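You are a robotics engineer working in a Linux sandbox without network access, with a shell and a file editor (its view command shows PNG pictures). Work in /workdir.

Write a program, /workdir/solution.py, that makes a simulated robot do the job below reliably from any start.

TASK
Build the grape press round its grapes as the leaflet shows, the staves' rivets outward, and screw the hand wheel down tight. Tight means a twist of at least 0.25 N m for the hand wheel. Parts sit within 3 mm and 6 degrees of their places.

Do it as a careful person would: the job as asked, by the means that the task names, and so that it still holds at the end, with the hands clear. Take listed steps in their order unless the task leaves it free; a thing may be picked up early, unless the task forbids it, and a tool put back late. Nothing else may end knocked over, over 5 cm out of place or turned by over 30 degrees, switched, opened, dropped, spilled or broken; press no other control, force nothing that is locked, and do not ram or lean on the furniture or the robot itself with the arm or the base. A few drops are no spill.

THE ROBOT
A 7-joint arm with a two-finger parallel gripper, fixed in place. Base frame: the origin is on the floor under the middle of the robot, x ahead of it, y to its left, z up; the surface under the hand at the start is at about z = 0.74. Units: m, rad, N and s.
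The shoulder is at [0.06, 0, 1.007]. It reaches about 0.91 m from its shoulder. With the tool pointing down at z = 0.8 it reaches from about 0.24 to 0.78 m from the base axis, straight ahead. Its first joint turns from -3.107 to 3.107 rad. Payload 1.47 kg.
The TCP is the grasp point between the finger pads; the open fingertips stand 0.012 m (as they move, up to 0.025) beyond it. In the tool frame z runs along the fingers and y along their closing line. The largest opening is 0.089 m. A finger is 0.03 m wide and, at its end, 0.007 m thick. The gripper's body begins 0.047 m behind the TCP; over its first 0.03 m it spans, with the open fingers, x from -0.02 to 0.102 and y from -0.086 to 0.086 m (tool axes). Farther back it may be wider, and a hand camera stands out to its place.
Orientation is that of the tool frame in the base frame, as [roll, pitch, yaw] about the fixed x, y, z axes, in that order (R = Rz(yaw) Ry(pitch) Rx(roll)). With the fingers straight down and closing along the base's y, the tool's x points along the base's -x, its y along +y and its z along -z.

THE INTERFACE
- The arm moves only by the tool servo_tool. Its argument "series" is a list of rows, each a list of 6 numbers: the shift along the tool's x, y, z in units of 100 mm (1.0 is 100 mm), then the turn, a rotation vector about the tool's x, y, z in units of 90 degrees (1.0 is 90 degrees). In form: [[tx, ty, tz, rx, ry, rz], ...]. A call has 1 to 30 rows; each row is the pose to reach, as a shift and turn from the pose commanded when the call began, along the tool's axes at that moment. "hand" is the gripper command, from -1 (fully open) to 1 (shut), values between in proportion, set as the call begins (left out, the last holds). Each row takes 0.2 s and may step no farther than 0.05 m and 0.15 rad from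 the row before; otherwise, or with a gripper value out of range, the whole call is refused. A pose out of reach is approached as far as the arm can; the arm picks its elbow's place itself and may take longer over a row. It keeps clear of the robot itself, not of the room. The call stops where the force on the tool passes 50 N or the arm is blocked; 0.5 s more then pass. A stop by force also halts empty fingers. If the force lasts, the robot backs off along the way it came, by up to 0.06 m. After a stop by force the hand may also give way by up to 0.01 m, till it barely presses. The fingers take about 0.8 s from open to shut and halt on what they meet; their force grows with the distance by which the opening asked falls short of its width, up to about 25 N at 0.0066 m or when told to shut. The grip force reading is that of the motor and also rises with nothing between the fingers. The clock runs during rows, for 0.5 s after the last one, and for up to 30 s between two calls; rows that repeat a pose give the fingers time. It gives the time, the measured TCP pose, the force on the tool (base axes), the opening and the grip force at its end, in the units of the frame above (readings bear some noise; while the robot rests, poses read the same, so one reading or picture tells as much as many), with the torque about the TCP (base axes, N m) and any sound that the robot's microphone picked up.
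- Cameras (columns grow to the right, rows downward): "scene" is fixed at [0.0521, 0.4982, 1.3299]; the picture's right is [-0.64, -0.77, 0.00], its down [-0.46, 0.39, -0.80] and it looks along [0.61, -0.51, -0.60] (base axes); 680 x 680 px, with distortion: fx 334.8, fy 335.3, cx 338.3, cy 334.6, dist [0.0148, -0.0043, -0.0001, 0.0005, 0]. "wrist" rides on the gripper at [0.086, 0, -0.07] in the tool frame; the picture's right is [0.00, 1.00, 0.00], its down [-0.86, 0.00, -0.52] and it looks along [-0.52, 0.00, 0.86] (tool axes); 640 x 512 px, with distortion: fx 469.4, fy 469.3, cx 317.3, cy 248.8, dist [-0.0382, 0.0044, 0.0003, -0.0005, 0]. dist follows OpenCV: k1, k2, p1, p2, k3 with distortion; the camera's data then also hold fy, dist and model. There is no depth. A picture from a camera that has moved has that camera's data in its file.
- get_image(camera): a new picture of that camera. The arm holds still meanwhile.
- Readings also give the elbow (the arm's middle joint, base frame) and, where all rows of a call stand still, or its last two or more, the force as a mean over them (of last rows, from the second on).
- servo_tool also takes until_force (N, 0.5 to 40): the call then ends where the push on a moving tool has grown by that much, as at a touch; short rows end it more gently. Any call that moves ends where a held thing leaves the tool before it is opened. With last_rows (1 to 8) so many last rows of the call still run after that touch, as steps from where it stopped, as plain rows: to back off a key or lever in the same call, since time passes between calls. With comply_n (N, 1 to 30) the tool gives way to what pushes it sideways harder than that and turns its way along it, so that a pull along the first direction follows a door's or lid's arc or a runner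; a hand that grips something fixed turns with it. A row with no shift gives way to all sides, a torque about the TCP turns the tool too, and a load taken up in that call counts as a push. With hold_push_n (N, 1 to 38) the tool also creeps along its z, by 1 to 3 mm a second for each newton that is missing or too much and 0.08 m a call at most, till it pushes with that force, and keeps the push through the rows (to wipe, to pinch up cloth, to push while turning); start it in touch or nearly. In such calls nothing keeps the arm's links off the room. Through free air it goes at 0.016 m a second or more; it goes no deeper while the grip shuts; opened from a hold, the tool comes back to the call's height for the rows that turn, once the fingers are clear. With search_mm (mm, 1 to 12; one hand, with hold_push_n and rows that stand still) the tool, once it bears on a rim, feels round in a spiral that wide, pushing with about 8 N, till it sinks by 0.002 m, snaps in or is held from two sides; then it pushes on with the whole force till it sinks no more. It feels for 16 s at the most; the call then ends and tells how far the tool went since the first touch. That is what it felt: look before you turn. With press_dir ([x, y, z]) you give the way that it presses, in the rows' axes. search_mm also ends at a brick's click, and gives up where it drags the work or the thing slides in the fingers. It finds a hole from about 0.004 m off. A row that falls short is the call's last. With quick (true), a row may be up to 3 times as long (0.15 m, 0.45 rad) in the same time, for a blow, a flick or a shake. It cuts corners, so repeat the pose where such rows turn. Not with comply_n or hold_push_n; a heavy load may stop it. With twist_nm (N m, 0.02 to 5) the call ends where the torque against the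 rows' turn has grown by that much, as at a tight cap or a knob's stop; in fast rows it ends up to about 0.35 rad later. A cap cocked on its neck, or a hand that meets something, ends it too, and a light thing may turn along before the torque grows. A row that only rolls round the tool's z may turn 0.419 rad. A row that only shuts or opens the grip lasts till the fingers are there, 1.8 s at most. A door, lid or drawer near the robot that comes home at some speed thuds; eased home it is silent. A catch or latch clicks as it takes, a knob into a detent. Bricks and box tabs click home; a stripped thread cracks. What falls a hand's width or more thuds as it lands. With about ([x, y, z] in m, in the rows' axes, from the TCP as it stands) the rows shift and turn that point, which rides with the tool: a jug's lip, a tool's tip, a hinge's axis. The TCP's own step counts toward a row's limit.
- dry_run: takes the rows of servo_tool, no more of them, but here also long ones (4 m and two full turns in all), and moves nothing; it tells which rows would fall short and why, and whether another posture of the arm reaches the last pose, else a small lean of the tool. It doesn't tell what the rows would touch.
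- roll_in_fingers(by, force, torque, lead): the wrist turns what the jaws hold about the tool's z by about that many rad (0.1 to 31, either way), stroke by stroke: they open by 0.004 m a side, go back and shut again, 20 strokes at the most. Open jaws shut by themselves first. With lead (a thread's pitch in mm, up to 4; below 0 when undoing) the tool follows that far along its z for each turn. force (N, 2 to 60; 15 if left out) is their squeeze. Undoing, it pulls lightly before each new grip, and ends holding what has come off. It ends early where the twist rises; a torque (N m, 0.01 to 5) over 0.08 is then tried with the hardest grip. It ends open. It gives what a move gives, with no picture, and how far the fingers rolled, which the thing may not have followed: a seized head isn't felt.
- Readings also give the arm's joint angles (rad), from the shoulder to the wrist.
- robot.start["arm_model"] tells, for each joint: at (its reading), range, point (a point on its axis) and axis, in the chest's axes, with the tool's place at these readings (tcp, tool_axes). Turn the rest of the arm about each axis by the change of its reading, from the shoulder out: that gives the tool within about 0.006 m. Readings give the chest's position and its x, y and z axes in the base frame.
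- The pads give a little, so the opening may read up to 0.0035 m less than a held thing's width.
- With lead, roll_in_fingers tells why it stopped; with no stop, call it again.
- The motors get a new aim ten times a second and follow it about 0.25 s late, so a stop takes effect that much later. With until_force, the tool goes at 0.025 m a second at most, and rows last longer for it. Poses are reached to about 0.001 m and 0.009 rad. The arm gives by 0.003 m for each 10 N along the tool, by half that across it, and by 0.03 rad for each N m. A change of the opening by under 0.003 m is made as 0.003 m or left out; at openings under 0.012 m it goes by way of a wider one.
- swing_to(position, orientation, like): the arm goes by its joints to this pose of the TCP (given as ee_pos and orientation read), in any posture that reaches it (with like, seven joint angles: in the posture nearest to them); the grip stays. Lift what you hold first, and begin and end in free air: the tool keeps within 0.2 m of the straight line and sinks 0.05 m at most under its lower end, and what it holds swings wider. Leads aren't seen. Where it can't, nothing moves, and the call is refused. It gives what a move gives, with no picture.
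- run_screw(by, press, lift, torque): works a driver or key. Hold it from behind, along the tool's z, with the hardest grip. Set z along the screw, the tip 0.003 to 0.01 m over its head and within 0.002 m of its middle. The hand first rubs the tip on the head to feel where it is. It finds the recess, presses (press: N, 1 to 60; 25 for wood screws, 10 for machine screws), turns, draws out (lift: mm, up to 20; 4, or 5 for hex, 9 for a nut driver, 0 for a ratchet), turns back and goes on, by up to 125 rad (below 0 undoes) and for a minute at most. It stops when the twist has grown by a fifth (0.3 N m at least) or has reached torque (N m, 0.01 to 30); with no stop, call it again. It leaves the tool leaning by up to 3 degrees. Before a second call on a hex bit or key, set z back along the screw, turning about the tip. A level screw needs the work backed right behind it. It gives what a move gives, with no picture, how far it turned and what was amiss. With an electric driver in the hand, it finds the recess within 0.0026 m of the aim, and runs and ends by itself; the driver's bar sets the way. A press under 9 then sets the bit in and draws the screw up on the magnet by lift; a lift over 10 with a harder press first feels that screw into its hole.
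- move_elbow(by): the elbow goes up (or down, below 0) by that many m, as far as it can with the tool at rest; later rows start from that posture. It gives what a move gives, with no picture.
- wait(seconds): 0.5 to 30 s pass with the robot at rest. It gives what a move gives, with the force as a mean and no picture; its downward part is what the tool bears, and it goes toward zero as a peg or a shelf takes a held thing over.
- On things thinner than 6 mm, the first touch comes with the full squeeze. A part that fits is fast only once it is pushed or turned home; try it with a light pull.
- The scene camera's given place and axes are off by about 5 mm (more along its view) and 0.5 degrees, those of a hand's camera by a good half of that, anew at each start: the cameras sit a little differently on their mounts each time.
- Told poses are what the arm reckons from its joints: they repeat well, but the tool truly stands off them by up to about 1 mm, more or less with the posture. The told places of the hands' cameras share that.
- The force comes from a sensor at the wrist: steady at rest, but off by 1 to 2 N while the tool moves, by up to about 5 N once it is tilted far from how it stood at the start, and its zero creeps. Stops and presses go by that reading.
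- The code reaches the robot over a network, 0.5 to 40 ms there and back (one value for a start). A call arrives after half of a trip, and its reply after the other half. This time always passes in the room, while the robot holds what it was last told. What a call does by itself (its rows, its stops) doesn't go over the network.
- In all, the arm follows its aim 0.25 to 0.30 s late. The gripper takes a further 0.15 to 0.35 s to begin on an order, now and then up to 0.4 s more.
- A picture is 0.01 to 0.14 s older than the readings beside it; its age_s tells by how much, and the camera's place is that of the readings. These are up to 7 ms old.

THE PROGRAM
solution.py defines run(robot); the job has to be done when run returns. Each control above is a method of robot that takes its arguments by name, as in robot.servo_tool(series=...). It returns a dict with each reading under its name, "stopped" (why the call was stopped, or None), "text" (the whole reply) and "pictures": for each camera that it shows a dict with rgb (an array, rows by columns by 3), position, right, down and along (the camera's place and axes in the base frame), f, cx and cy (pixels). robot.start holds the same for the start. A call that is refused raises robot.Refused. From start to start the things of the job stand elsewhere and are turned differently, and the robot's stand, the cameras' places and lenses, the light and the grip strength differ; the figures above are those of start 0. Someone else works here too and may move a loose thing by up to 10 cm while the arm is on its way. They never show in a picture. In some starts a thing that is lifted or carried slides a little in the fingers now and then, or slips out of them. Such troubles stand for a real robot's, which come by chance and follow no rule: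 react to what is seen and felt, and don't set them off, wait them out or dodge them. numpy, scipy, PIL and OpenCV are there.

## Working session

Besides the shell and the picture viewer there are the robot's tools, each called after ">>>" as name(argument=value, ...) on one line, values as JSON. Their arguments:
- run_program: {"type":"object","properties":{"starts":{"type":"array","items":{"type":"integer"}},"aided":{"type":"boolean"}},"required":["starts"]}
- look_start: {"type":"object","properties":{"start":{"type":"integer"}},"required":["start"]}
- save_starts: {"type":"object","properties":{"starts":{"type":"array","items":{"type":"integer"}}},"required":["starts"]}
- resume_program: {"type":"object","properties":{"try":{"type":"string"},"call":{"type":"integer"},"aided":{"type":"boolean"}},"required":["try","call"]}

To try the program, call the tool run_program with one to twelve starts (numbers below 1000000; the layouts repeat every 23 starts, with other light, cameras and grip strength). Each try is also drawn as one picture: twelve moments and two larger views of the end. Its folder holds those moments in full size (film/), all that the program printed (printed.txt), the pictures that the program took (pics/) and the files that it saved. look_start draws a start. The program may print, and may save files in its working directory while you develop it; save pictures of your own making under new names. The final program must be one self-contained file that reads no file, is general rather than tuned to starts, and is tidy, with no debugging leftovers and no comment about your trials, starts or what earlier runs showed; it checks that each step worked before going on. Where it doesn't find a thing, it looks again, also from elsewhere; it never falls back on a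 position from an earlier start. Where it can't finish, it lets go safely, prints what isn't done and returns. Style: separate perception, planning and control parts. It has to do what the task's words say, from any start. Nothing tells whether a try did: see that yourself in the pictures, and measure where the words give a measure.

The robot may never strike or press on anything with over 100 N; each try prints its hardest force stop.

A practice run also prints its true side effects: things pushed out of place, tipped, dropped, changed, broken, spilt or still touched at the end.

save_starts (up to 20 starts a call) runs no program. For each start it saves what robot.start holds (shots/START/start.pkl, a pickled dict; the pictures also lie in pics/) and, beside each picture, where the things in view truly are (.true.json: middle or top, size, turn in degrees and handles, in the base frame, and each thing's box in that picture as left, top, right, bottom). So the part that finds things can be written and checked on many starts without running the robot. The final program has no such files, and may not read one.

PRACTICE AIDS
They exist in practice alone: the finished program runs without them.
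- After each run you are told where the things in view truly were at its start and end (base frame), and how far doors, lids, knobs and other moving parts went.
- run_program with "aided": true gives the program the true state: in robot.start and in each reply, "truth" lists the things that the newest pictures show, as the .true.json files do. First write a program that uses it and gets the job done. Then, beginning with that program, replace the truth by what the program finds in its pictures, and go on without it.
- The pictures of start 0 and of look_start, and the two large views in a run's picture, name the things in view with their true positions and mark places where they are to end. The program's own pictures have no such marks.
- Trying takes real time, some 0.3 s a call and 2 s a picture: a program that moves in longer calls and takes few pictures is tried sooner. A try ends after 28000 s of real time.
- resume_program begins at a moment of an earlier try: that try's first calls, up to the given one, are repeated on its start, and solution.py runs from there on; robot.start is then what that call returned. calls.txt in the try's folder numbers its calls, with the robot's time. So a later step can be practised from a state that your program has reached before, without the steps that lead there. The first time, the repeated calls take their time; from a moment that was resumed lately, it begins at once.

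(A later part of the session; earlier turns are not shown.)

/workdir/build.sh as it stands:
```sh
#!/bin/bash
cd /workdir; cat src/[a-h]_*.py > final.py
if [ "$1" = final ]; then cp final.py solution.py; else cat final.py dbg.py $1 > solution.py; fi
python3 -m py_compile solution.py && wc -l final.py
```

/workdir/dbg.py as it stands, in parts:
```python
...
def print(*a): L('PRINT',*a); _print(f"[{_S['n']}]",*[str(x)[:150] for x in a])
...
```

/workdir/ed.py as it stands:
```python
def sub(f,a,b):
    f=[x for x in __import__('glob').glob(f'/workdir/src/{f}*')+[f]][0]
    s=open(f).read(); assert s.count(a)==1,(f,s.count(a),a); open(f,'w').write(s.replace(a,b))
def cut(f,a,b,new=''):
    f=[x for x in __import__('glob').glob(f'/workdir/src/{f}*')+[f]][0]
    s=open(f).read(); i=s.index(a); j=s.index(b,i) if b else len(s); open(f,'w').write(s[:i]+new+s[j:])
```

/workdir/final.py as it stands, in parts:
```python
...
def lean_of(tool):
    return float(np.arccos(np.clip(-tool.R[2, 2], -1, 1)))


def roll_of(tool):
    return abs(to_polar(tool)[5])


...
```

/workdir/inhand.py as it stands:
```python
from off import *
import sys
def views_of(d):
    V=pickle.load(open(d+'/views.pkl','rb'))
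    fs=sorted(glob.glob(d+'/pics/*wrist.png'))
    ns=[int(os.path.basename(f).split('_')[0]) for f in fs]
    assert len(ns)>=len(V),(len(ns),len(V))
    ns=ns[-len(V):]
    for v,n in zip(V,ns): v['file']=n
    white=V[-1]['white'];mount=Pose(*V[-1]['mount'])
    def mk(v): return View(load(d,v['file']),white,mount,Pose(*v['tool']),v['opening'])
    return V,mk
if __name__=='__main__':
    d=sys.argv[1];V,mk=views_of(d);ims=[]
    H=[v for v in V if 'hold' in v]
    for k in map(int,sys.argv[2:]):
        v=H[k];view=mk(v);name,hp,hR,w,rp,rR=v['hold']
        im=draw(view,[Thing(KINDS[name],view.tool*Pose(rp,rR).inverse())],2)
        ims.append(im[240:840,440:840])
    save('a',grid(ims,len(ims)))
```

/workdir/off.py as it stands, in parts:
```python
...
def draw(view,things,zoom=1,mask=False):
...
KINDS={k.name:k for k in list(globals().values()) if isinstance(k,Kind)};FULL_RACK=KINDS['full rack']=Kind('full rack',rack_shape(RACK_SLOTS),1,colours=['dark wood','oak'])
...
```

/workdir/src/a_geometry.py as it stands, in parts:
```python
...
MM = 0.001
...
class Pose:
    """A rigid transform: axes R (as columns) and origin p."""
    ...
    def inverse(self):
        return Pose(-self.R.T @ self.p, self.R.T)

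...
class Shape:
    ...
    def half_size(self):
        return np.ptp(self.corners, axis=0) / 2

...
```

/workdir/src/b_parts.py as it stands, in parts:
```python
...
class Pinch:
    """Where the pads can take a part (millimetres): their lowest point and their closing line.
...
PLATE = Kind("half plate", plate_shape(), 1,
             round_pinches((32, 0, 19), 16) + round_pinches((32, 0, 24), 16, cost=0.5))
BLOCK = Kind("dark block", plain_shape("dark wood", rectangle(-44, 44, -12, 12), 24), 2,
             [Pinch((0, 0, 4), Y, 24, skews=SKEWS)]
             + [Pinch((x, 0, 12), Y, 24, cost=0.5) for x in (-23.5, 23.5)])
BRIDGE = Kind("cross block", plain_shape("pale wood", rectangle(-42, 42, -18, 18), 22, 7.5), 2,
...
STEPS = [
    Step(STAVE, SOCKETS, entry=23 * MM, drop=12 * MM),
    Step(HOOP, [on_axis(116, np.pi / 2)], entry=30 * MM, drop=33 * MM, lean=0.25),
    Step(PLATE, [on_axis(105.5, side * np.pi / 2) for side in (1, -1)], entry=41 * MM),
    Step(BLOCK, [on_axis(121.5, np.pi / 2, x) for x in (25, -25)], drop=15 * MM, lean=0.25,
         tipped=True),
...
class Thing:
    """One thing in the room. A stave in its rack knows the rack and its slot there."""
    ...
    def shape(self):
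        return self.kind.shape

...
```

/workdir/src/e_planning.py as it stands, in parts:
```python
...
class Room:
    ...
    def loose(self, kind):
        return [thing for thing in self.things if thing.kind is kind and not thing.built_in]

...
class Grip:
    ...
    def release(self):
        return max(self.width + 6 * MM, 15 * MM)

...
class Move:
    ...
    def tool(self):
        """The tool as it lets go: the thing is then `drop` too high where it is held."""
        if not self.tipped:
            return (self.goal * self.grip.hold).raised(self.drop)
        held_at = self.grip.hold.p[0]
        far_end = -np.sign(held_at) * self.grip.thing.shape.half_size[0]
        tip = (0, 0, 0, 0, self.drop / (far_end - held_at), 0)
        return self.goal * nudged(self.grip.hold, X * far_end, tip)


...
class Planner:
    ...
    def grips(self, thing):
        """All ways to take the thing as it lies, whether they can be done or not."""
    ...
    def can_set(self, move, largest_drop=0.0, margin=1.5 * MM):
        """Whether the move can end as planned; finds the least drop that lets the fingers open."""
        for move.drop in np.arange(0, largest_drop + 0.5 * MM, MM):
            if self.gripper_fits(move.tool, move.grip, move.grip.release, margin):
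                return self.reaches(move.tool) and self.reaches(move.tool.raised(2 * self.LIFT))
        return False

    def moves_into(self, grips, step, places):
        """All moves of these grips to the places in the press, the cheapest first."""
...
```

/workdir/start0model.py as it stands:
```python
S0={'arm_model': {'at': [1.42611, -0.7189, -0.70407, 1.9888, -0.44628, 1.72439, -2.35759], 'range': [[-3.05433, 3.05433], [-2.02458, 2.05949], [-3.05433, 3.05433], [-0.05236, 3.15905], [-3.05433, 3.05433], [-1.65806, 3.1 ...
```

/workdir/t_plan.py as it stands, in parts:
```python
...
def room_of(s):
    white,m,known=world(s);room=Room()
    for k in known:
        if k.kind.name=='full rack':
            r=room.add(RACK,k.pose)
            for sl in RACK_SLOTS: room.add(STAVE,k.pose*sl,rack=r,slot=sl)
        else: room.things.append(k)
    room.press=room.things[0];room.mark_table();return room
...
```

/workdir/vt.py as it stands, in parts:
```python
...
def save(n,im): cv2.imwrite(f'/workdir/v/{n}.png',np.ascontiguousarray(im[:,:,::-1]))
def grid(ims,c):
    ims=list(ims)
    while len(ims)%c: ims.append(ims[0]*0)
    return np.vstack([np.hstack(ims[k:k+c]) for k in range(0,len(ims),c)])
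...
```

```bash
cd /workdir && cat /tmp/bash_jobs.1000/80a47ea8cc31/stdout; kill -- -$(cat /tmp/bash_jobs.1000/80a47ea8cc31/pid); cat t_plan.py
```

```text
1660 final.py
from off import *
import sys
exec(compile(open('/workdir/src/e_planning.py').read(),'e_planning','exec'))
from start0model import S0
kin=Kinematics(S0)
def room_of(s):
    white,m,known=world(s);room=Room()
    for k in known:
        if k.kind.name=='full rack':
            r=room.add(RACK,k.pose)
            for sl in RACK_SLOTS: room.add(STAVE,k.pose*sl,rack=r,slot=sl)
        else: room.things.append(k)
    room.press=room.things[0];room.mark_table();return room
if __name__=='__main__':
  for s in map(int,sys.argv[1:]):
    room=room_of(s);pl=Planner(kin,room);t0=time.time();out=f'{s}:';at=Pose((.5,0,1.1),tool_axes(0))
    for step in STEPS:
        places=list(step.places);out+=' '+step.kind.name[:5]
        while places:
            th=min(room.loose(step.kind),key=lambda t:np.linalg.norm((t.middle-SHOULDER)[:2]));t=time.time()
            mv=pl.next_move(th,step,places)
            if mv is None: out+=' FAIL';break
            g=mv.grip;tag=''
            if lean_of(g.tool)>0.01: tag+=f'p{lean_of(g.tool):.2f}'
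            if g.opening-g.width>0.019: tag+='skew'
            if np.any(g.escape): tag+=f'esc{np.linalg.norm(g.escape)*1e3:.0f}'
            if mv.drop: tag+=f'd{mv.drop*1e3:.0f}'
            if mv.place is None: tag+='ASIDE'
            pts=gripper_points(round(g.opening/MM));h=pl.hover(g.tool,pts,0.06)
            if h is None or pl.route(at,h,pts) is None: tag+='NOROUTE1'
            pts=np.vstack([g.load(),gripper_points(round(g.width/MM))]);h=pl.hover(mv.tool,pts,0.02,[th])
            if h is None or pl.route(g.tool.shifted(g.escape).raised(.04),h,pts,[th]) is None: tag+='NOROUTE2'
            at=h or at;th.pose=mv.goal;th.rack=None
            if mv.place is not None: places.remove(mv.place);th.built_in=True
            if time.time()-t>5: tag+=f'({time.time()-t:.0f}s)'
            out+=' '+tag if tag else '.'
    print(out,f'{time.time()-t0:.0f}s',flush=True)
```

```bash
cd /workdir && python3 - <<'E'
from ed import *
sub('e','far_end = -np.sign(held_at) * self.grip.thing.shape.half_size[0]','far_end = -np.copysign(self.grip.thing.shape.half_size[0], held_at)')
E
cat > t4.py <<'E'
from t_plan import *
room=room_of(26);pl=Planner(kin,room)
for step in STEPS[:3]:
    for th,place in zip(room.loose(step.kind),step.places): th.pose=room.press.pose*place;th.built_in=True;th.rack=None
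step=STEPS[3];th=room.loose(BLOCK)[0]
t=time.time()
for mv in pl.moves_into(pl.grips(th),step,step.places[:1]):
    if mv.grip.opening<.043 and abs(mv.grip.hold.p[0])>.015:
        ok=pl.can_set(mv,step.drop)
        print(mv.grip.hold.p.round(4),'camdir',mv.grip.hold.R[0,0].round(2),'pitch',mv.grip.hold.R[2,0].round(2),round(lean_of(mv.tool),2),round(roll_of(mv.tool),1),ok,mv.drop,round(time.time()-t,1))
E
OMP_NUM_THREADS=1 timeout 100 python3 t4.py
```

```text
[-0.0235  0.      0.0369] camdir -1.0 pitch 0.0 0.22 1.4 False 0.015 0.1
[0.0235 0.     0.0369] camdir -1.0 pitch 0.0 0.22 1.5 False 0.015 0.1
[-0.0235  0.      0.0369] camdir -1.0 pitch 0.0 0.22 1.6 False 0.015 0.1
[0.0235 0.     0.0369] camdir -1.0 pitch 0.0 0.22 1.7 False 0.015 0.1
[-0.0223 -0.      0.0385] camdir -0.99 pitch 0.12 0.35 1.4 False 0.015 0.1
[ 0.0247 -0.      0.0385] camdir -0.99 pitch 0.12 0.1 1.5 False 0.015 0.2
[0.0235 0.     0.0369] camdir 1.0 pitch 0.0 0.22 1.4 False 0.015 0.2
[-0.0223 -0.      0.0385] camdir -0.99 pitch 0.12 0.35 1.7 False 0.015 0.2
[-0.0235  0.      0.0369] camdir 1.0 pitch 0.0 0.22 1.5 False 0.015 0.2
[ 0.0247 -0.      0.0385] camdir -0.99 pitch 0.12 0.1 1.7 False 0.015 0.2
[0.0235 0.     0.0369] camdir 1.0 pitch 0.0 0.22 1.6 False 0.015 0.2
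[-0.0235  0.      0.0369] camdir 1.0 pitch 0.0 0.22 1.7 False 0.015 0.2
[-0.0247  0.      0.0385] camdir -0.99 pitch -0.12 0.1 1.4 False 0.015 0.2
[-0.0211 -0.      0.0398] camdir -0.97 pitch 0.24 0.47 1.4 False 0.015 0.3
[0.0223 0.     0.0385] camdir -0.99 pitch -0.12 0.35 1.5 False 0.015 0.3
[ 0.0259 -0.      0.0398] camdir -0.97 pitch 0.24 0.03 1.5 False 0.015 0.3
[0.0223 0.     0.0385] camdir 0.99 pitch 0.12 0.35 1.4 False 0.015 0.3
[-0.0247  0.      0.0385] camdir -0.99 pitch -0.12 0.1 1.6 False 0.015 0.3
[-0.0211 -0.      0.0398] camdir -0.97 pitch 0.24 0.47 1.7 False 0.015 0.3
[0.0223 0.     0.0385] camdir -0.99 pitch -0.12 0.35 1.7 False 0.015 0.3
[-0.0247  0.      0.0385] camdir 0.99 pitch 0.12 0.1 1.5 False 0.015 0.3
[ 0.0259 -0.      0.0398] camdir -0.97 pitch 0.24 0.03 1.7 False 0.015 0.4
[0.0223 0.     0.0385] camdir 0.99 pitch 0.12 0.35 1.7 False 0.015 0.4
[-0.0247  0.      0.0385] camdir 0.99 pitch 0.12 0.1 1.7 False 0.015 0.4
[0.0247 0.     0.0385] camdir 0.99 pitch -0.12 0.1 1.4 False 0.015 0.4
[0.0211 0.     0.0398] camdir 0.97 pitch 0.24 0.47 1.4 False 0.015 0.4
[-0.0223  0.      0.0385] camdir 0.99 pitch -0.12 0.35 1.5 False 0.015 0.4
[-0.0259  0.      0.0398] camdir 0.97 pitch 0.24 0.03 1.5 False 0.015 0.4
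[0.0247 0.     0.0385] camdir 0.99 pitch -0.12 0.1 1.6 False 0.015 0.4
[0.0211 0.     0.0398] camdir 0.97 pitch 0.24 0.47 1.7 False 0.015 0.5
[-0.0223  0.      0.0385] camdir 0.99 pitch -0.12 0.35 1.7 False 0.015 0.5
[-0.0259  0.      0.0398] camdir 0.97 pitch 0.24 0.03 1.7 False 0.015 0.5
[-0.0259  0.      0.0398] camdir -0.97 pitch -0.24 0.03 1.4 False 0.015 0.5
[0.0211 0.     0.0398] camdir -0.97 pitch -0.24 0.47 1.5 False 0.015 0.5
[-0.0259  0.      0.0398] camdir -0.97 pitch -0.24 0.03 1.6 False 0.015 0.5
[0.0211 0.     0.0398] camdir -0.97 pitch -0.24 0.47 1.7 False 0.015 0.5
[0.0259 0.     0.0398] camdir 0.97 pitch -0.24 0.03 1.4 False 0.015 0.5
[-0.0211  0.      0.0398] camdir 0.97 pitch -0.24 0.47 1.5 False 0.015 0.6
[0.0259 0.     0.0398] camdir 0.97 pitch -0.24 0.03 1.6 False 0.015 0.6
[-0.0211  0.      0.0398] camdir 0.97 pitch -0.24 0.47 1.7 False 0.015 0.6
```

```bash
cd /workdir && python3 - <<'E'
from ed import *
sub('b','[Pinch((x, 0, 12), Y, 24, cost=0.5) for x in (-23.5, 23.5)]','[Pinch((x, 0, 12.3), Y, 24, cost=0.5) for x in (-28.3, 28.3)]')
sub('e','max(self.width + 6 * MM, 15 * MM)','max(self.width + 5 * MM, 15 * MM)')
E
OMP_NUM_THREADS=1 timeout 100 python3 t4.py | grep True; OMP_NUM_THREADS=1 timeout 200 python3 t_plan.py 26 27 28 29
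```

```text
[ 0.0295 -0.      0.0388] camdir -0.99 pitch 0.12 0.0 1.5 True 0.009000000000000001 0.1
[ 0.0295 -0.      0.0388] camdir -0.99 pitch 0.12 0.0 1.7 True 0.009000000000000001 0.2
[-0.0295  0.      0.0388] camdir -0.99 pitch -0.12 0.0 1.4 True 0.009000000000000001 0.2
[ 0.0307 -0.      0.0401] camdir -0.97 pitch 0.24 0.11 1.5 True 0.01 0.3
[-0.0295  0.      0.0388] camdir -0.99 pitch -0.12 0.0 1.6 True 0.009000000000000001 0.3
[-0.0295  0.      0.0388] camdir 0.99 pitch 0.12 0.0 1.5 True 0.009000000000000001 0.3
[ 0.0307 -0.      0.0401] camdir -0.97 pitch 0.24 0.11 1.7 True 0.01 0.4
[-0.0295  0.      0.0388] camdir 0.99 pitch 0.12 0.0 1.7 True 0.009000000000000001 0.4
[0.0295 0.     0.0388] camdir 0.99 pitch -0.12 0.0 1.4 True 0.009000000000000001 0.4
[0.0295 0.     0.0388] camdir 0.99 pitch -0.12 0.0 1.6 True 0.009000000000000001 0.4
[-0.0307  0.      0.0401] camdir 0.97 pitch 0.24 0.11 1.5 True 0.01 0.4
[-0.0307  0.      0.0401] camdir -0.97 pitch -0.24 0.11 1.4 True 0.01 0.4
[-0.0307  0.      0.0401] camdir 0.97 pitch 0.24 0.11 1.7 True 0.01 0.5
[-0.0307  0.      0.0401] camdir -0.97 pitch -0.24 0.11 1.6 True 0.01 0.5
[0.0307 0.     0.0401] camdir 0.97 pitch -0.24 0.11 1.4 True 0.01 0.5
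[0.0307 0.     0.0401] camdir 0.97 pitch -0.24 0.11 1.6 True 0.01 0.5
26: stave............ hoop d30 half  p0.12 p0.12 dark  p0.12d9 p0.12d9 cross p0.12 washe. hand . 3s
27: stave............ hoop d30 half . p0.12 dark  p0.12d9 p0.12d9 cross. washe. hand  p0.12ASIDE. 3s
28: stave......... p0.12 p0.12 p0.38d10 hoop d30 half  p0.12. dark  p0.12d9 p0.12d9 cross p0.66ASIDE. washe. hand . 4s
29: stave............ hoop d30 half  p0.12 p0.12 dark  p0.12d9 p0.12d9 cross. washe. hand . 3s
```

```bash
cd /workdir && ./build.sh
```

```text
1660 final.py
```

>>> run_program(starts=[52,53,54,56,57,58,59,60], aided=true)

```text
start 52: the program ran to its end; ended at 848 s after 384 calls; force stops 0; side effects: none; picture: runs/019_start52/film.png
truly, at the start (base frame, m): oak stave middle [0.517, 0.454, 0.807], turned 94.0 degrees; oak stave middle [0.521, 0.405, 0.807], turned 94.0 degrees; oak stave middle [0.524, 0.355, 0.807], turned 94.0 degrees; oak stave middle [0.575, 0.459, 0.807], turned 94.0 degrees; oak stave middle [0.578, 0.409, 0.807], turned 94.0 degrees; oak stave middle [0.582, 0.359, 0.807], turned 94.0 degrees; oak stave middle [0.462, 0.003, 0.807], turned -102.0 degrees; oak stave middle [0.452, -0.046, 0.807], turned -102.0 degrees; oak stave middle [0.441, -0.095, 0.807], turned -102.0 degrees; oak stave middle [0.519, -0.01, 0.807], turned -102.0 degrees; oak stave middle [0.508, -0.058, 0.807], turned -102.0 degrees; oak stave middle [0.497, -0.107, 0.807], turned -102.0 degrees; press hoop middle [0.354, 0.383, 0.748], turned 16.0 degrees; half plate middle [0.316, -0.018, 0.758], turned -115.0 degrees; dark block middle [0.582, -0.022, 0.752], turned 84.0 degrees; half plate middle [0.392, -0.374, 0.758], turned 119.0 degrees
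truly, at the end (base frame, m): oak stave middle [0.485, 0.21, 0.831], turned 60.0 degrees; oak stave middle [0.45, 0.219, 0.831], turned 90.0 degrees; oak stave middle [0.415, 0.21, 0.831], turned 120.0 degrees; oak stave middle [0.51, 0.185, 0.831], turned 30.0 degrees; oak stave middle [0.38, 0.15, 0.831], turned -180.0 degrees; oak stave middle [0.39, 0.185, 0.831], turned 150.0 degrees; oak stave middle [0.416, 0.09, 0.831], turned -120.0 degrees; oak stave middle [0.484, 0.09, 0.831], turned -60.0 degrees; oak stave middle [0.45, 0.081, 0.831], turned -90.0 degrees; oak stave middle [0.39, 0.115, 0.831], turned -150.0 degrees; oak stave middle [0.519, 0.151, 0.831], turned 0.0 degrees; oak stave middle [0.511, 0.116, 0.831], turned -30.0 degrees; press hoop middle [0.45, 0.148, 0.864], turned -89.0 degrees; half plate middle [0.451, 0.12, 0.864], turned -90.0 degrees; dark block middle [0.426, 0.151, 0.874], turned 90.0 degrees; half plate middle [0.449, 0.18, 0.864], turned 90.0 degrees
[312] dark block: the fingers closed to 0 mm
[384] The press is built.

start 53: the program ran to its end; ended at 794 s after 351 calls; force stops 0; side effects: none; picture: runs/019_start53/film.png
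truly, at the start (base frame, m): oak stave middle [0.602, 0.229, 0.807], turned 90.0 degrees; oak stave middle [0.602, 0.179, 0.807], turned 90.0 degrees; oak stave middle [0.602, 0.129, 0.807], turned 90.0 degrees; oak stave middle [0.66, 0.229, 0.807], turned 90.0 degrees; oak stave middle [0.66, 0.179, 0.807], turned 90.0 degrees; oak stave middle [0.66, 0.129, 0.807], turned 90.0 degrees; oak stave middle [0.634, -0.207, 0.807], turned -103.0 degrees; oak stave middle [0.622, -0.256, 0.807], turned -103.0 degrees; oak stave middle [0.611, -0.305, 0.807], turned -103.0 degrees; oak stave middle [0.69, -0.221, 0.807], turned -103.0 degrees; oak stave middle [0.679, -0.269, 0.807], turned -103.0 degrees; oak stave middle [0.667, -0.318, 0.807], turned -103.0 degrees; press hoop middle [0.439, 0.24, 0.748], turned -163.0 degrees; half plate middle [0.44, -0.148, 0.758], turned -93.0 degrees; dark block middle [0.526, -0.295, 0.752], turned 65.0 degrees; half plate middle [0.398, -0.269, 0.758], turned 112.0 degrees
truly, at the end (base frame, m): oak stave middle [0.585, 0.06, 0.831], turned 60.0 degrees; oak stave middle [0.516, 0.06, 0.831], turned 120.0 degrees; oak stave middle [0.55, 0.069, 0.831], turned 90.0 degrees; oak stave middle [0.48, 0.0, 0.831], turned -180.0 degrees; oak stave middle [0.61, 0.035, 0.831], turned 30.0 degrees; oak stave middle [0.49, 0.035, 0.831], turned 150.0 degrees; oak stave middle [0.55, -0.069, 0.831], turned -89.0 degrees; oak stave middle [0.515, -0.059, 0.831], turned -119.0 degrees; oak stave middle [0.585, -0.06, 0.831], turned -60.0 degrees; oak stave middle [0.49, -0.035, 0.831], turned -150.0 degrees; oak stave middle [0.61, -0.035, 0.831], turned -30.0 degrees; oak stave middle [0.62, 0.0, 0.831], turned 0.0 degrees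; press hoop middle [0.55, 0.001, 0.864], turned 91.0 degrees; half plate middle [0.551, -0.03, 0.864], turned -90.0 degrees; dark block middle [0.575, 0.002, 0.874], turned -90.0 degrees; half plate middle [0.551, 0.03, 0.864], turned 90.0 degrees
[351] The press is built.

start 54: the program ran to its end; ended at 575 s after 354 calls; force stops 0; side effects: none; picture: runs/019_start54/film.png
truly, at the start (base frame, m): oak stave middle [0.629, 0.368, 0.807], turned 82.0 degrees; oak stave middle [0.621, 0.318, 0.807], turned 82.0 degrees; oak stave middle [0.614, 0.269, 0.807], turned 82.0 degrees; oak stave middle [0.686, 0.359, 0.807], turned 82.0 degrees; oak stave middle [0.679, 0.31, 0.807], turned 82.0 degrees; oak stave middle [0.671, 0.26, 0.807], turned 82.0 degrees; oak stave middle [0.63, -0.002, 0.807], turned -103.0 degrees; oak stave middle [0.619, -0.05, 0.807], turned -103.0 degrees; oak stave middle [0.608, -0.099, 0.807], turned -103.0 degrees; oak stave middle [0.687, -0.015, 0.807], turned -103.0 degrees; oak stave middle [0.676, -0.063, 0.807], turned -103.0 degrees; oak stave middle [0.665, -0.112, 0.807], turned -103.0 degrees; press hoop middle [0.408, 0.261, 0.748], turned 127.0 degrees; half plate middle [0.497, -0.088, 0.758], turned 76.0 degrees; dark block middle [0.395, -0.087, 0.752], turned -96.0 degrees; half plate middle [0.476, -0.216, 0.758], turned -22.0 degrees
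truly, at the end (base frame, m): oak stave middle [0.585, 0.16, 0.831], turned 60.0 degrees; oak stave middle [0.55, 0.17, 0.831], turned 89.0 degrees; oak stave middle [0.516, 0.16, 0.831], turned 120.0 degrees; oak stave middle [0.48, 0.1, 0.831], turned 180.0 degrees; oak stave middle [0.61, 0.135, 0.831], turned 30.0 degrees; oak stave middle [0.49, 0.135, 0.831], turned 150.0 degrees; oak stave middle [0.515, 0.04, 0.831], turned -120.0 degrees; oak stave middle [0.584, 0.041, 0.831], turned -60.0 degrees; oak stave middle [0.55, 0.031, 0.831], turned -90.0 degrees; oak stave middle [0.62, 0.1, 0.831], turned 0.0 degrees; oak stave middle [0.49, 0.065, 0.831], turned -150.0 degrees; oak stave middle [0.61, 0.065, 0.831], turned -30.0 degrees; press hoop middle [0.55, 0.1, 0.864], turned 89.0 degrees; half plate middle [0.55, 0.13, 0.864], turned 92.0 degrees; dark block middle [0.395, -0.087, 0.752], turned -96.0 degrees; half plate middle [0.55, 0.131, 0.901], turned 91.0 degrees
[259] half plate: it sits askew in the fingers
[269] half plate: the half plate is gone
[296] half plate: it doesn't go in
[306] half plate: the half plate is gone
[329] half plate: no half plate was found
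[352] half plate: no half plate was found
[354] Not done: a half plate couldn't be fitted

start 56: the program ran to its end; ended at 831 s after 358 calls; force stops 0; side effects: none; picture: runs/019_start56/film.png
truly, at the start (base frame, m): oak stave middle [0.59, 0.39, 0.807], turned 76.0 degrees; oak stave middle [0.578, 0.341, 0.807], turned 76.0 degrees; oak stave middle [0.566, 0.293, 0.807], turned 76.0 degrees; oak stave middle [0.646, 0.376, 0.807], turned 76.0 degrees; oak stave middle [0.634, 0.328, 0.807], turned 76.0 degrees; oak stave middle [0.623, 0.279, 0.807], turned 76.0 degrees; oak stave middle [0.628, -0.021, 0.807], turned -121.0 degrees; oak stave middle [0.602, -0.064, 0.807], turned -121.0 degrees; oak stave middle [0.576, -0.106, 0.807], turned -121.0 degrees; oak stave middle [0.677, -0.051, 0.807], turned -121.0 degrees; oak stave middle [0.651, -0.094, 0.807], turned -121.0 degrees; oak stave middle [0.625, -0.137, 0.807], turned -121.0 degrees; press hoop middle [0.415, 0.305, 0.748], turned -104.0 degrees; half plate middle [0.411, 0.014, 0.758], turned 38.0 degrees; dark block middle [0.617, -0.219, 0.752], turned -170.0 degrees; half plate middle [0.407, -0.108, 0.758], turned 79.0 degrees
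truly, at the end (base frame, m): oak stave middle [0.585, 0.16, 0.831], turned 60.0 degrees; oak stave middle [0.55, 0.169, 0.831], turned 90.0 degrees; oak stave middle [0.515, 0.161, 0.831], turned 120.0 degrees; oak stave middle [0.481, 0.1, 0.831], turned -180.0 degrees; oak stave middle [0.61, 0.134, 0.831], turned 30.0 degrees; oak stave middle [0.49, 0.135, 0.831], turned 150.0 degrees; oak stave middle [0.516, 0.04, 0.831], turned -120.0 degrees; oak stave middle [0.585, 0.04, 0.831], turned -60.0 degrees; oak stave middle [0.55, 0.031, 0.831], turned -90.0 degrees; oak stave middle [0.619, 0.1, 0.831], turned 0.0 degrees; oak stave middle [0.489, 0.065, 0.831], turned -150.0 degrees; oak stave middle [0.61, 0.065, 0.831], turned -30.0 degrees; press hoop middle [0.549, 0.099, 0.864], turned -91.0 degrees; half plate middle [0.551, 0.131, 0.864], turned 90.0 degrees; dark block middle [0.575, 0.101, 0.874], turned -90.0 degrees; half plate middle [0.551, 0.07, 0.864], turned -90.0 degrees
[358] The press is built.

start 57: the program ran to its end; ended at 838 s after 383 calls; force stops 0; side effects: none; picture: runs/019_start57/film.png
truly, at the start (base frame, m): oak stave middle [0.621, 0.321, 0.807], turned 100.0 degrees; oak stave middle [0.629, 0.272, 0.807], turned 100.0 degrees; oak stave middle [0.638, 0.222, 0.807], turned 100.0 degrees; oak stave middle [0.678, 0.331, 0.807], turned 100.0 degrees; oak stave middle [0.686, 0.282, 0.807], turned 100.0 degrees; oak stave middle [0.695, 0.232, 0.807], turned 100.0 degrees; oak stave middle [0.637, -0.115, 0.807], turned -57.0 degrees; oak stave middle [0.665, -0.157, 0.807], turned -57.0 degrees; oak stave middle [0.692, -0.199, 0.807], turned -57.0 degrees; oak stave middle [0.686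, -0.083, 0.807], turned -57.0 degrees; oak stave middle [0.713, -0.125, 0.807], turned -57.0 degrees; oak stave middle [0.741, -0.167, 0.807], turned -57.0 degrees; press hoop middle [0.492, 0.33, 0.748], turned 93.0 degrees; half plate middle [0.443, -0.082, 0.758], turned 7.0 degrees; dark block middle [0.619, -0.37, 0.752], turned 128.0 degrees; half plate middle [0.806, -0.335, 0.758], turned -124.0 degrees
truly, at the end (base frame, m): oak stave middle [0.54, 0.135, 0.831], turned 150.0 degrees; oak stave middle [0.6, 0.17, 0.831], turned 90.0 degrees; oak stave middle [0.565, 0.161, 0.831], turned 120.0 degrees; oak stave middle [0.531, 0.1, 0.831], turned 180.0 degrees; oak stave middle [0.66, 0.135, 0.831], turned 30.0 degrees; oak stave middle [0.635, 0.161, 0.831], turned 60.0 degrees; oak stave middle [0.6, 0.031, 0.831], turned -89.0 degrees; oak stave middle [0.635, 0.04, 0.831], turned -60.0 degrees; oak stave middle [0.66, 0.066, 0.831], turned -30.0 degrees; oak stave middle [0.565, 0.04, 0.831], turned -120.0 degrees; oak stave middle [0.54, 0.066, 0.831], turned -150.0 degrees; oak stave middle [0.669, 0.1, 0.831], turned 0.0 degrees; press hoop middle [0.601, 0.101, 0.864], turned 90.0 degrees; half plate middle [0.601, 0.13, 0.864], turned 89.0 degrees; dark block middle [0.625, 0.1, 0.874], turned -90.0 degrees; half plate middle [0.599, 0.069, 0.864], turned -90.0 degrees
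[383] The press is built.

start 58: the program ran to its end; ended at 622 s after 375 calls; force stops 0; side effects: none; picture: runs/019_start58/film.png
truly, at the start (base frame, m): oak stave middle [0.639, 0.224, 0.807], turned 63.0 degrees; oak stave middle [0.616, 0.179, 0.807], turned 63.0 degrees; oak stave middle [0.594, 0.135, 0.807], turned 63.0 degrees; oak stave middle [0.691, 0.197, 0.807], turned 63.0 degrees; oak stave middle [0.668, 0.153, 0.807], turned 63.0 degrees; oak stave middle [0.645, 0.108, 0.807], turned 63.0 degrees; oak stave middle [0.597, -0.227, 0.807], turned -63.0 degrees; oak stave middle [0.619, -0.272, 0.807], turned -63.0 degrees; oak stave middle [0.641, -0.317, 0.807], turned -63.0 degrees; oak stave middle [0.649, -0.201, 0.807], turned -63.0 degrees; oak stave middle [0.671, -0.246, 0.807], turned -63.0 degrees; oak stave middle [0.693, -0.291, 0.807], turned -63.0 degrees; press hoop middle [0.392, 0.161, 0.748], turned 79.0 degrees; half plate middle [0.397, -0.111, 0.758], turned -104.0 degrees; dark block middle [0.563, -0.418, 0.752], turned -85.0 degrees; half plate middle [0.435, -0.275, 0.758], turned -141.0 degrees
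truly, at the end (base frame, m): oak stave middle [0.49, 0.035, 0.831], turned 150.0 degrees; oak stave middle [0.516, 0.06, 0.831], turned 120.0 degrees; oak stave middle [0.55, 0.07, 0.831], turned 90.0 degrees; oak stave middle [0.619, 0.0, 0.831], turned -1.0 degrees; oak stave middle [0.61, 0.035, 0.831], turned 29.0 degrees; oak stave middle [0.585, 0.06, 0.831], turned 60.0 degrees; oak stave middle [0.49, -0.034, 0.831], turned -151.0 degrees; oak stave middle [0.48, 0.0, 0.831], turned -180.0 degrees; press hoop middle [0.55, 0.001, 0.864], turned 90.0 degrees; half plate middle [0.55, -0.032, 0.864], turned -91.0 degrees; dark block middle [0.563, -0.418, 0.752], turned -85.0 degrees; half plate middle [0.549, -0.026, 0.902], turned -90.0 degrees; dark block middle [0.442, -0.413, 0.752], turned -6.0 degrees; pale bridge block middle [0.419, -0.51, 0.751], turned -52.0 degrees; brass collar middle [0.549, 0.315, 0.747], turned 53.0 degrees; hand wheel middle [0.503, 0.477, 0.752], turned -153.0 degrees
[280] half plate: it doesn't go in
[290] half plate: the half plate is gone
[317] half plate: it doesn't go in
[327] half plate: the half plate is gone
[350] half plate: no half plate was found
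[373] half plate: no half plate was found
[375] Not done: a half plate couldn't be fitted

start 59: the program ran to its end; ended at 599 s after 377 calls; force stops 0; side effects: none; picture: runs/019_start59/film.png
truly, at the start (base frame, m): oak stave middle [0.603, 0.339, 0.807], turned 72.0 degrees; oak stave middle [0.588, 0.291, 0.807], turned 72.0 degrees; oak stave middle [0.573, 0.244, 0.807], turned 72.0 degrees; oak stave middle [0.659, 0.321, 0.807], turned 72.0 degrees; oak stave middle [0.643, 0.274, 0.807], turned 72.0 degrees; oak stave middle [0.628, 0.226, 0.807], turned 72.0 degrees; oak stave middle [0.621, -0.094, 0.807], turned -94.0 degrees; oak stave middle [0.617, -0.144, 0.807], turned -94.0 degrees; oak stave middle [0.614, -0.194, 0.807], turned -94.0 degrees; oak stave middle [0.679, -0.098, 0.807], turned -94.0 degrees; oak stave middle [0.675, -0.148, 0.807], turned -94.0 degrees; oak stave middle [0.672, -0.198, 0.807], turned -94.0 degrees; press hoop middle [0.419, 0.312, 0.748], turned -170.0 degrees; half plate middle [0.41, -0.007, 0.758], turned 148.0 degrees; dark block middle [0.67, -0.336, 0.752], turned 43.0 degrees; half plate middle [0.464, -0.201, 0.758], turned 85.0 degrees
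truly, at the end (base frame, m): oak stave middle [0.49, 0.085, 0.831], turned 150.0 degrees; oak stave middle [0.515, 0.111, 0.831], turned 120.0 degrees; oak stave middle [0.55, 0.12, 0.831], turned 90.0 degrees; oak stave middle [0.481, 0.05, 0.831], turned -180.0 degrees; oak stave middle [0.61, 0.085, 0.831], turned 30.0 degrees; oak stave middle [0.585, 0.11, 0.831], turned 60.0 degrees; oak stave middle [0.55, -0.02, 0.831], turned -90.0 degrees; oak stave middle [0.516, -0.01, 0.831], turned -120.0 degrees; oak stave middle [0.585, -0.01, 0.831], turned -60.0 degrees; oak stave middle [0.611, 0.016, 0.831], turned -30.0 degrees; oak stave middle [0.49, 0.016, 0.831], turned -150.0 degrees; oak stave middle [0.62, 0.05, 0.831], turned 0.0 degrees; press hoop middle [0.55, 0.05, 0.864], turned 90.0 degrees; half plate middle [0.55, 0.019, 0.864], turned -89.0 degrees; dark block middle [0.67, -0.336, 0.752], turned 43.0 degrees; half plate middle [0.547, 0.083, 0.864], turned 95.0 degrees
[278] half plate: the fingers closed to 0 mm
[296] half plate: it sits askew in the fingers
[306] half plate: the half plate is gone
[329] half plate: no half plate was found
[352] half plate: no half plate was found
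[375] half plate: no half plate was found
[377] Not done: a half plate couldn't be fitted

start 60: the program ran to its end; ended at 848 s after 380 calls; force stops 0; side effects: none; picture: runs/019_start60/film.png
truly, at the start (base frame, m): oak stave middle [0.543, 0.347, 0.807], turned 106.0 degrees; oak stave middle [0.557, 0.299, 0.807], turned 106.0 degrees; oak stave middle [0.57, 0.251, 0.807], turned 106.0 degrees; oak stave middle [0.599, 0.363, 0.807], turned 106.0 degrees; oak stave middle [0.612, 0.315, 0.807], turned 106.0 degrees; oak stave middle [0.626, 0.267, 0.807], turned 106.0 degrees; oak stave middle [0.559, -0.143, 0.807], turned -56.0 degrees; oak stave middle [0.587, -0.184, 0.807], turned -56.0 degrees; oak stave middle [0.614, -0.226, 0.807], turned -56.0 degrees; oak stave middle [0.607, -0.11, 0.807], turned -56.0 degrees; oak stave middle [0.635, -0.152, 0.807], turned -56.0 degrees; oak stave middle [0.663, -0.194, 0.807], turned -56.0 degrees; press hoop middle [0.371, 0.288, 0.748], turned 58.0 degrees; half plate middle [0.396, 0.005, 0.758], turned 119.0 degrees; dark block middle [0.462, -0.387, 0.752], turned -5.0 degrees; half plate middle [0.384, -0.167, 0.758], turned 80.0 degrees
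truly, at the end (base frame, m): oak stave middle [0.585, 0.11, 0.831], turned 60.0 degrees; oak stave middle [0.516, 0.11, 0.831], turned 121.0 degrees; oak stave middle [0.55, 0.12, 0.831], turned 90.0 degrees; oak stave middle [0.48, 0.05, 0.831], turned -180.0 degrees; oak stave middle [0.61, 0.085, 0.831], turned 30.0 degrees; oak stave middle [0.49, 0.085, 0.831], turned 150.0 degrees; oak stave middle [0.55, -0.019, 0.831], turned -90.0 degrees; oak stave middle [0.515, -0.01, 0.831], turned -120.0 degrees; oak stave middle [0.49, 0.015, 0.831], turned -149.0 degrees; oak stave middle [0.585, -0.01, 0.831], turned -60.0 degrees; oak stave middle [0.61, 0.015, 0.831], turned -30.0 degrees; oak stave middle [0.62, 0.05, 0.831], turned 0.0 degrees; press hoop middle [0.55, 0.05, 0.864], turned 90.0 degrees; half plate middle [0.55, 0.08, 0.864], turned 89.0 degrees; dark block middle [0.575, 0.052, 0.874], turned 90.0 degrees; half plate middle [0.553, 0.019, 0.864], turned -90.0 degrees
[380] The press is built.
```

```bash
cd /workdir; cat > lg.sh <<'E'
#!/bin/bash
# lg.sh RUN FROM TO
awk -v a=$2 -v b=$3 '{n=substr($1,2)+0; if(n>=a&&n<=b) print}' runs/*$1/log.txt | grep -v '  picture' | cut -c1-200 | sed "s/ t[0-9]*\]/]/; s/servo_tool/s/; s/ \[[-0-9., ]*\] J3 [-0-9.]*//; s/stopped in row \([0-9]*\): the force on the tool changed.*/touch\1/; s/, /,/g; s/ [0-9.]*s$//; s/'until_force': /uf/; s/'hand': /h/; s/origin.*at pads//; s/esc \[0. 0. 0.\]//; s/  */ /g"
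E
chmod +x lg.sh; ./lg.sh 019_start54 236 259; echo; ./lg.sh 019_start58 246 280; echo;  ./lg.sh 019_start59 293 296
```

```text
[236] near hoop 0.60 d[0.0,0.0,0.0]r[0.0,0.0,0.0]
[236] refine hoop (408.8,261.0,0.0,127.4,t0.0) fit 0.81 d[0.2,0.7,0.0]r[-0.0,0.0,0.1]
[236] next_move hoop from (408.8,261.0,0.0,127.4,t0.0) lean 0.00 roll 0.4 open 24 to (550.8,99.3,116.0,90.1,t0.0) drop 30 
[237] s 3 {h0.47} (339.8,289.8,48.5,67.4,t0.2) w23.9 F [-0.3,0.3,-0.5] 
[238] s 5 {uf6.0} (340.0,289.6,26.4,67.4,t0.3) w23.9 F [-0.5,0.4,-0.6] 
[239] s 3 {h1.0} (339.7,289.6,27.2,67.5,t0.3) w5.2 F [-0.1,0.5,-0.5] 
[240] s 5 {uf15.0} (339.4,289.7,49.2,67.4,t0.5) w5.2 F [-0.3,0.4,-2.9] 
[241] s 12 {} (338.8,290.1,245.3,67.4,t0.4) w5.2 F [-0.3,0.1,-2.9] 
[242] s 14 {} (513.6,163.8,244.5,30.3,t0.5) w5.2 F [-0.4,0.6,-2.7] 
[243] s 5 {} (513.4,164.1,185.0,29.9,t0.4) w5.2 F [-0.2,0.5,-2.7] 
[244] hold_seen hoop fit 0.49 d[0.3,0.6,0.1]r[0.5,-0.1,0.5]
[245] s 2 {} (513.6,164.1,185.7,30.1,t0.2) w5.2 F [-0.3,0.6,-2.6] 
[246] s 3 {uf6.0} (512.4,164.4,172.5,30.1,t0.2) w5.2 F [-0.4,0.4,-2.7] 
[246] height_over_goal 0.3
[247] s 3 {h0.66} (512.4,164.1,172.5,30.1,t0.2) w14.8 F [-0.1,0.4,-0.4] 
[248] s 3 {} (512.5,164.2,263.1,30.1,t0.2) w14.8 F [-0.5,0.4,-0.6] 
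[249] refine hoop (549.7,100.0,116.1,89.1,t0.3) fit 0.52 d[-1.2,0.7,0.1]r[-0.3,-0.1,-1.0]
[249] next_move half plate from (490.1,-118.6,0.0,75.9,t0.0) lean 0.12 roll 0.8 open 34 to (550.8,99.3,105.5,90.1,t0.0) drop 0 
[250] s 14 {h0.23} (497.8,-87.4,262.6,-59.1,t6.9) w34.1 F [-0.3,0.5,-0.6] 
[251] s 5 {} (497.2,-85.4,115.6,-59.1,t6.7) w34.1 F [-0.2,0.4,-0.4] 
[252] near half plate 0.91 d[0.0,0.0,0.0]r[0.0,0.0,0.0]
[252] refine half plate (489.9,-118.6,0.0,75.8,t0.0) fit 0.95 d[-0.2,-0.0,-0.0]r[0.0,-0.0,-0.1]
[252] next_move half plate from (489.9,-118.6,0.0,75.8,t0.0) lean 0.12 roll 0.8 open 34 to (550.8,99.3,105.5,90.1,t0.0) drop 0 
[253] s 2 {h0.23} (497.6,-86.7,71.6,-59.1,t6.9) w34.1 F [-0.2,0.6,-0.6] 
[254] s 6 {uf6.0} (497.2,-86.4,45.4,-59.0,t6.9) w34.1 F [-0.5,0.4,-0.4] 
[255] s 3 {h1.0} (497.1,-86.3,45.3,-59.0,t7.0) w15.6 F [-0.1,0.5,-0.4] 
[256] s 5 {uf15.0} (497.1,-87.2,67.6,-59.0,t7.0) w15.6 F [-0.1,0.6,-1.3] 
[257] s 11 {} (497.0,-87.0,254.1,-59.0,t7.0) w15.6 F [-0.5,0.5,-1.2] 
[258] s 14 {} (549.7,132.4,253.5,-44.9,t7.0) w15.6 F [-0.4,0.1,-1.1] 
[259] hold_seen half plate fit 0.54 d[5.2,0.3,-0.6]r[-0.1,-5.1,-0.4]
[259] PRINT half plate: it sits askew in the fingers

[246] s 5 {uf15.0} (367.3,232.4,49.2,19.5,t0.2) w5.2 F [-0.3,-0.2,-2.2] 
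[247] s 12 {} (366.9,232.5,245.2,19.5,t0.1) w5.2 F [0.1,-0.3,-2.4] 
[248] s 14 {} (512.1,64.5,244.8,30.0,t0.2) w5.2 F [-0.4,-0.3,-2.2] 
[249] s 5 {} (512.6,66.6,185.7,30.6,t0.1) w5.2 F [0.1,-0.5,-2.0] 
[250] hold_seen hoop fit 0.53 d[-0.2,0.2,0.1]r[0.6,0.1,0.3]
[251] s 2 {} (512.5,66.6,185.1,30.6,t0.8) w5.2 F [-0.3,-0.4,-2.0] 
[252] s 3 {uf6.0} (511.9,66.0,172.8,30.6,t0.8) w5.2 F [0.0,-0.5,-2.1] 
[252] height_over_goal 0.4
[253] s 3 {h0.66} (512.5,65.9,172.5,30.6,t0.8) w14.8 F [0.1,0.0,0.2] 
[254] s 3 {} (513.1,65.4,262.4,30.5,t0.8) w14.8 F [-0.2,-0.5,0.0] 
[255] refine hoop (550.2,1.9,115.9,90.0,t0.4) fit 0.56 d[-0.1,1.6,-0.1]r[-0.4,0.1,-0.1]
[255] next_move half plate from (404.8,-81.3,0.0,-103.5,t0.0) lean 0.00 roll 1.0 open 34 to (550.4,0.4,105.5,-89.9,t0.0) drop 0 
[256] s 15 {h0.23} (397.3,-112.8,262.8,-73.4,t0.2) w34.0 F [0.0,-0.2,0.3] 
[257] s 5 {} (396.8,-112.2,113.4,-73.3,t0.1) w34.0 F [0.0,-0.3,0.4] 
[258] near half plate 0.91 d[0.0,0.0,0.0]r[0.0,0.0,0.0]
[258] refine half plate (404.7,-81.0,0.0,-103.6,t0.0) fit 0.90 d[-0.2,0.3,-0.0]r[0.0,-0.0,-0.1]
[258] next_move half plate from (404.7,-81.0,0.0,-103.6,t0.0) lean 0.00 roll 1.0 open 34 to (550.4,0.4,105.5,-89.9,t0.0) drop 0 
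[259] s 2 {h0.23} (397.1,-112.5,69.3,-73.8,t0.1) w34.0 F [-0.4,-0.2,0.3] 
[260] s 6 {uf6.0} (397.2,-112.3,44.4,-73.7,t0.1) w34.0 F [0.0,-0.4,0.1] 
[261] s 3 {h1.0} (397.4,-112.3,44.5,-73.7,t0.1) w16.0 F [0.1,-0.2,0.3] 
[262] s 5 {uf15.0} (397.9,-112.0,66.9,-73.7,t0.1) w16.0 F [-0.3,-0.4,-0.5] 
[263] s 11 {} (397.5,-111.1,252.7,-73.8,t0.1) w16.0 F [-0.1,-0.2,-0.1] 
[264] s 11 {} (551.4,-32.0,252.5,-60.0,t0.1) w16.0 F [-0.2,-0.5,-0.2] 
[265] hold_seen half plate fit 0.71 d[-0.3,-0.0,0.1]r[0.0,0.0,-0.1]
[266] s 2 {} (549.6,-31.8,253.2,-60.0,t0.1) w16.0 F [-0.2,-0.6,-0.7] 
[267] s 24 {uf6.0} (551.1,-32.2,189.5,-60.0,t0.2) w16.0 F [-0.2,-0.3,-0.3] touch17
[267] height_over_goal 39.4
[268] s 2 {} (550.4,-32.0,199.2,-60.0,t0.4) w16.0 F [0.1,-0.5,-0.3] 
[269] s 4 {} (550.4,-31.7,253.4,-60.0,t0.3) w16.0 F [0.0,-0.4,-0.6] 
[270] s 2 {} (550.3,-31.7,253.1,-60.0,t0.3) w16.0 F [0.0,-0.3,-0.4] 
[271] hold_seen half plate fit 0.63 d[-0.6,-0.1,0.8]r[-0.8,5.6,0.7]
[272] s 3 {} (551.6,-33.4,252.9,-59.4,t6.1) w16.0 F [-0.1,-0.4,-0.5] 
[273] s 24 {uf6.0} (552.0,-34.2,188.3,-59.3,t6.1) w16.0 F [-0.4,-0.5,-0.4] touch17
[273] height_over_goal 37.6
[274] s 2 {} (550.9,-33.4,198.8,-59.3,t6.1) w16.0 F [-0.5,-0.7,-0.3] 
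[275] s 4 {} (550.8,-32.8,254.8,-59.3,t5.9) w16.0 F [-0.3,-0.4,-0.5] 
[276] s 2 {} (551.5,-33.7,253.8,-59.3,t5.9) w16.0 F [-0.3,-0.6,-0.4] 
[277] hold_seen half plate fit 0.58 d[-0.6,-0.4,-0.7]r[0.0,4.3,0.8]
[278] s 2 {} (551.9,-35.1,253.7,-58.6,t10.2) w16.0 F [-0.1,-0.5,-0.6] 
[279] s 24 {uf6.0} (552.2,-36.0,189.2,-58.6,t10.0) w16.0 F [-0.7,-0.2,1.2] touch17
[279] height_over_goal 39.4
[280] s 2 {} (551.8,-35.8,198.9,-58.6,t10.0) w16.0 F [-0.3,-0.6,-0.5] 
[280] PRINT half plate: it doesn't go in

[293] s 5 {uf15.0} (377.7,-197.1,68.0,-52.4,t7.1) w15.6 F [0.2,0.0,-0.8] 
[294] s 11 {} (377.5,-196.4,254.0,-52.4,t7.1) w15.6 F [0.5,-0.3,-0.6] 
[295] s 22 {} (549.0,81.9,254.1,-45.4,t7.1) w15.6 F [0.7,-0.2,-0.6] 
[296] hold_seen half plate fit 0.63 d[5.7,0.3,-0.4]r[-0.0,-5.0,-0.4]
[296] PRINT half plate: it sits askew in the fingers
```

```bash
cd /workdir && cat > t3.py <<'E'
from inhand import *
ims=[]
for d,n in (('runs/019_start54',259),('runs/019_start58',265),('runs/019_start58',255)):
    V,mk=views_of(d)
    v=[v for v in V if v['n']==n][0];view=mk(v)
    if 'hold' in v:
        name,hp,hR,w,rp,rR=v['hold']
        ims.append(draw(view,[Thing(PLATE,view.tool*Pose(hp,hR).inverse())],1)[:,60:580])
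    else: ims.append(draw(view,[Thing(KINDS[n],Pose(p,R)) for n,p,R,b in v['things'] if n=='stave'],1)[:,60:580])
save('a',grid(ims,3))
E
python3 t3.py
```

```text
(no output)
```

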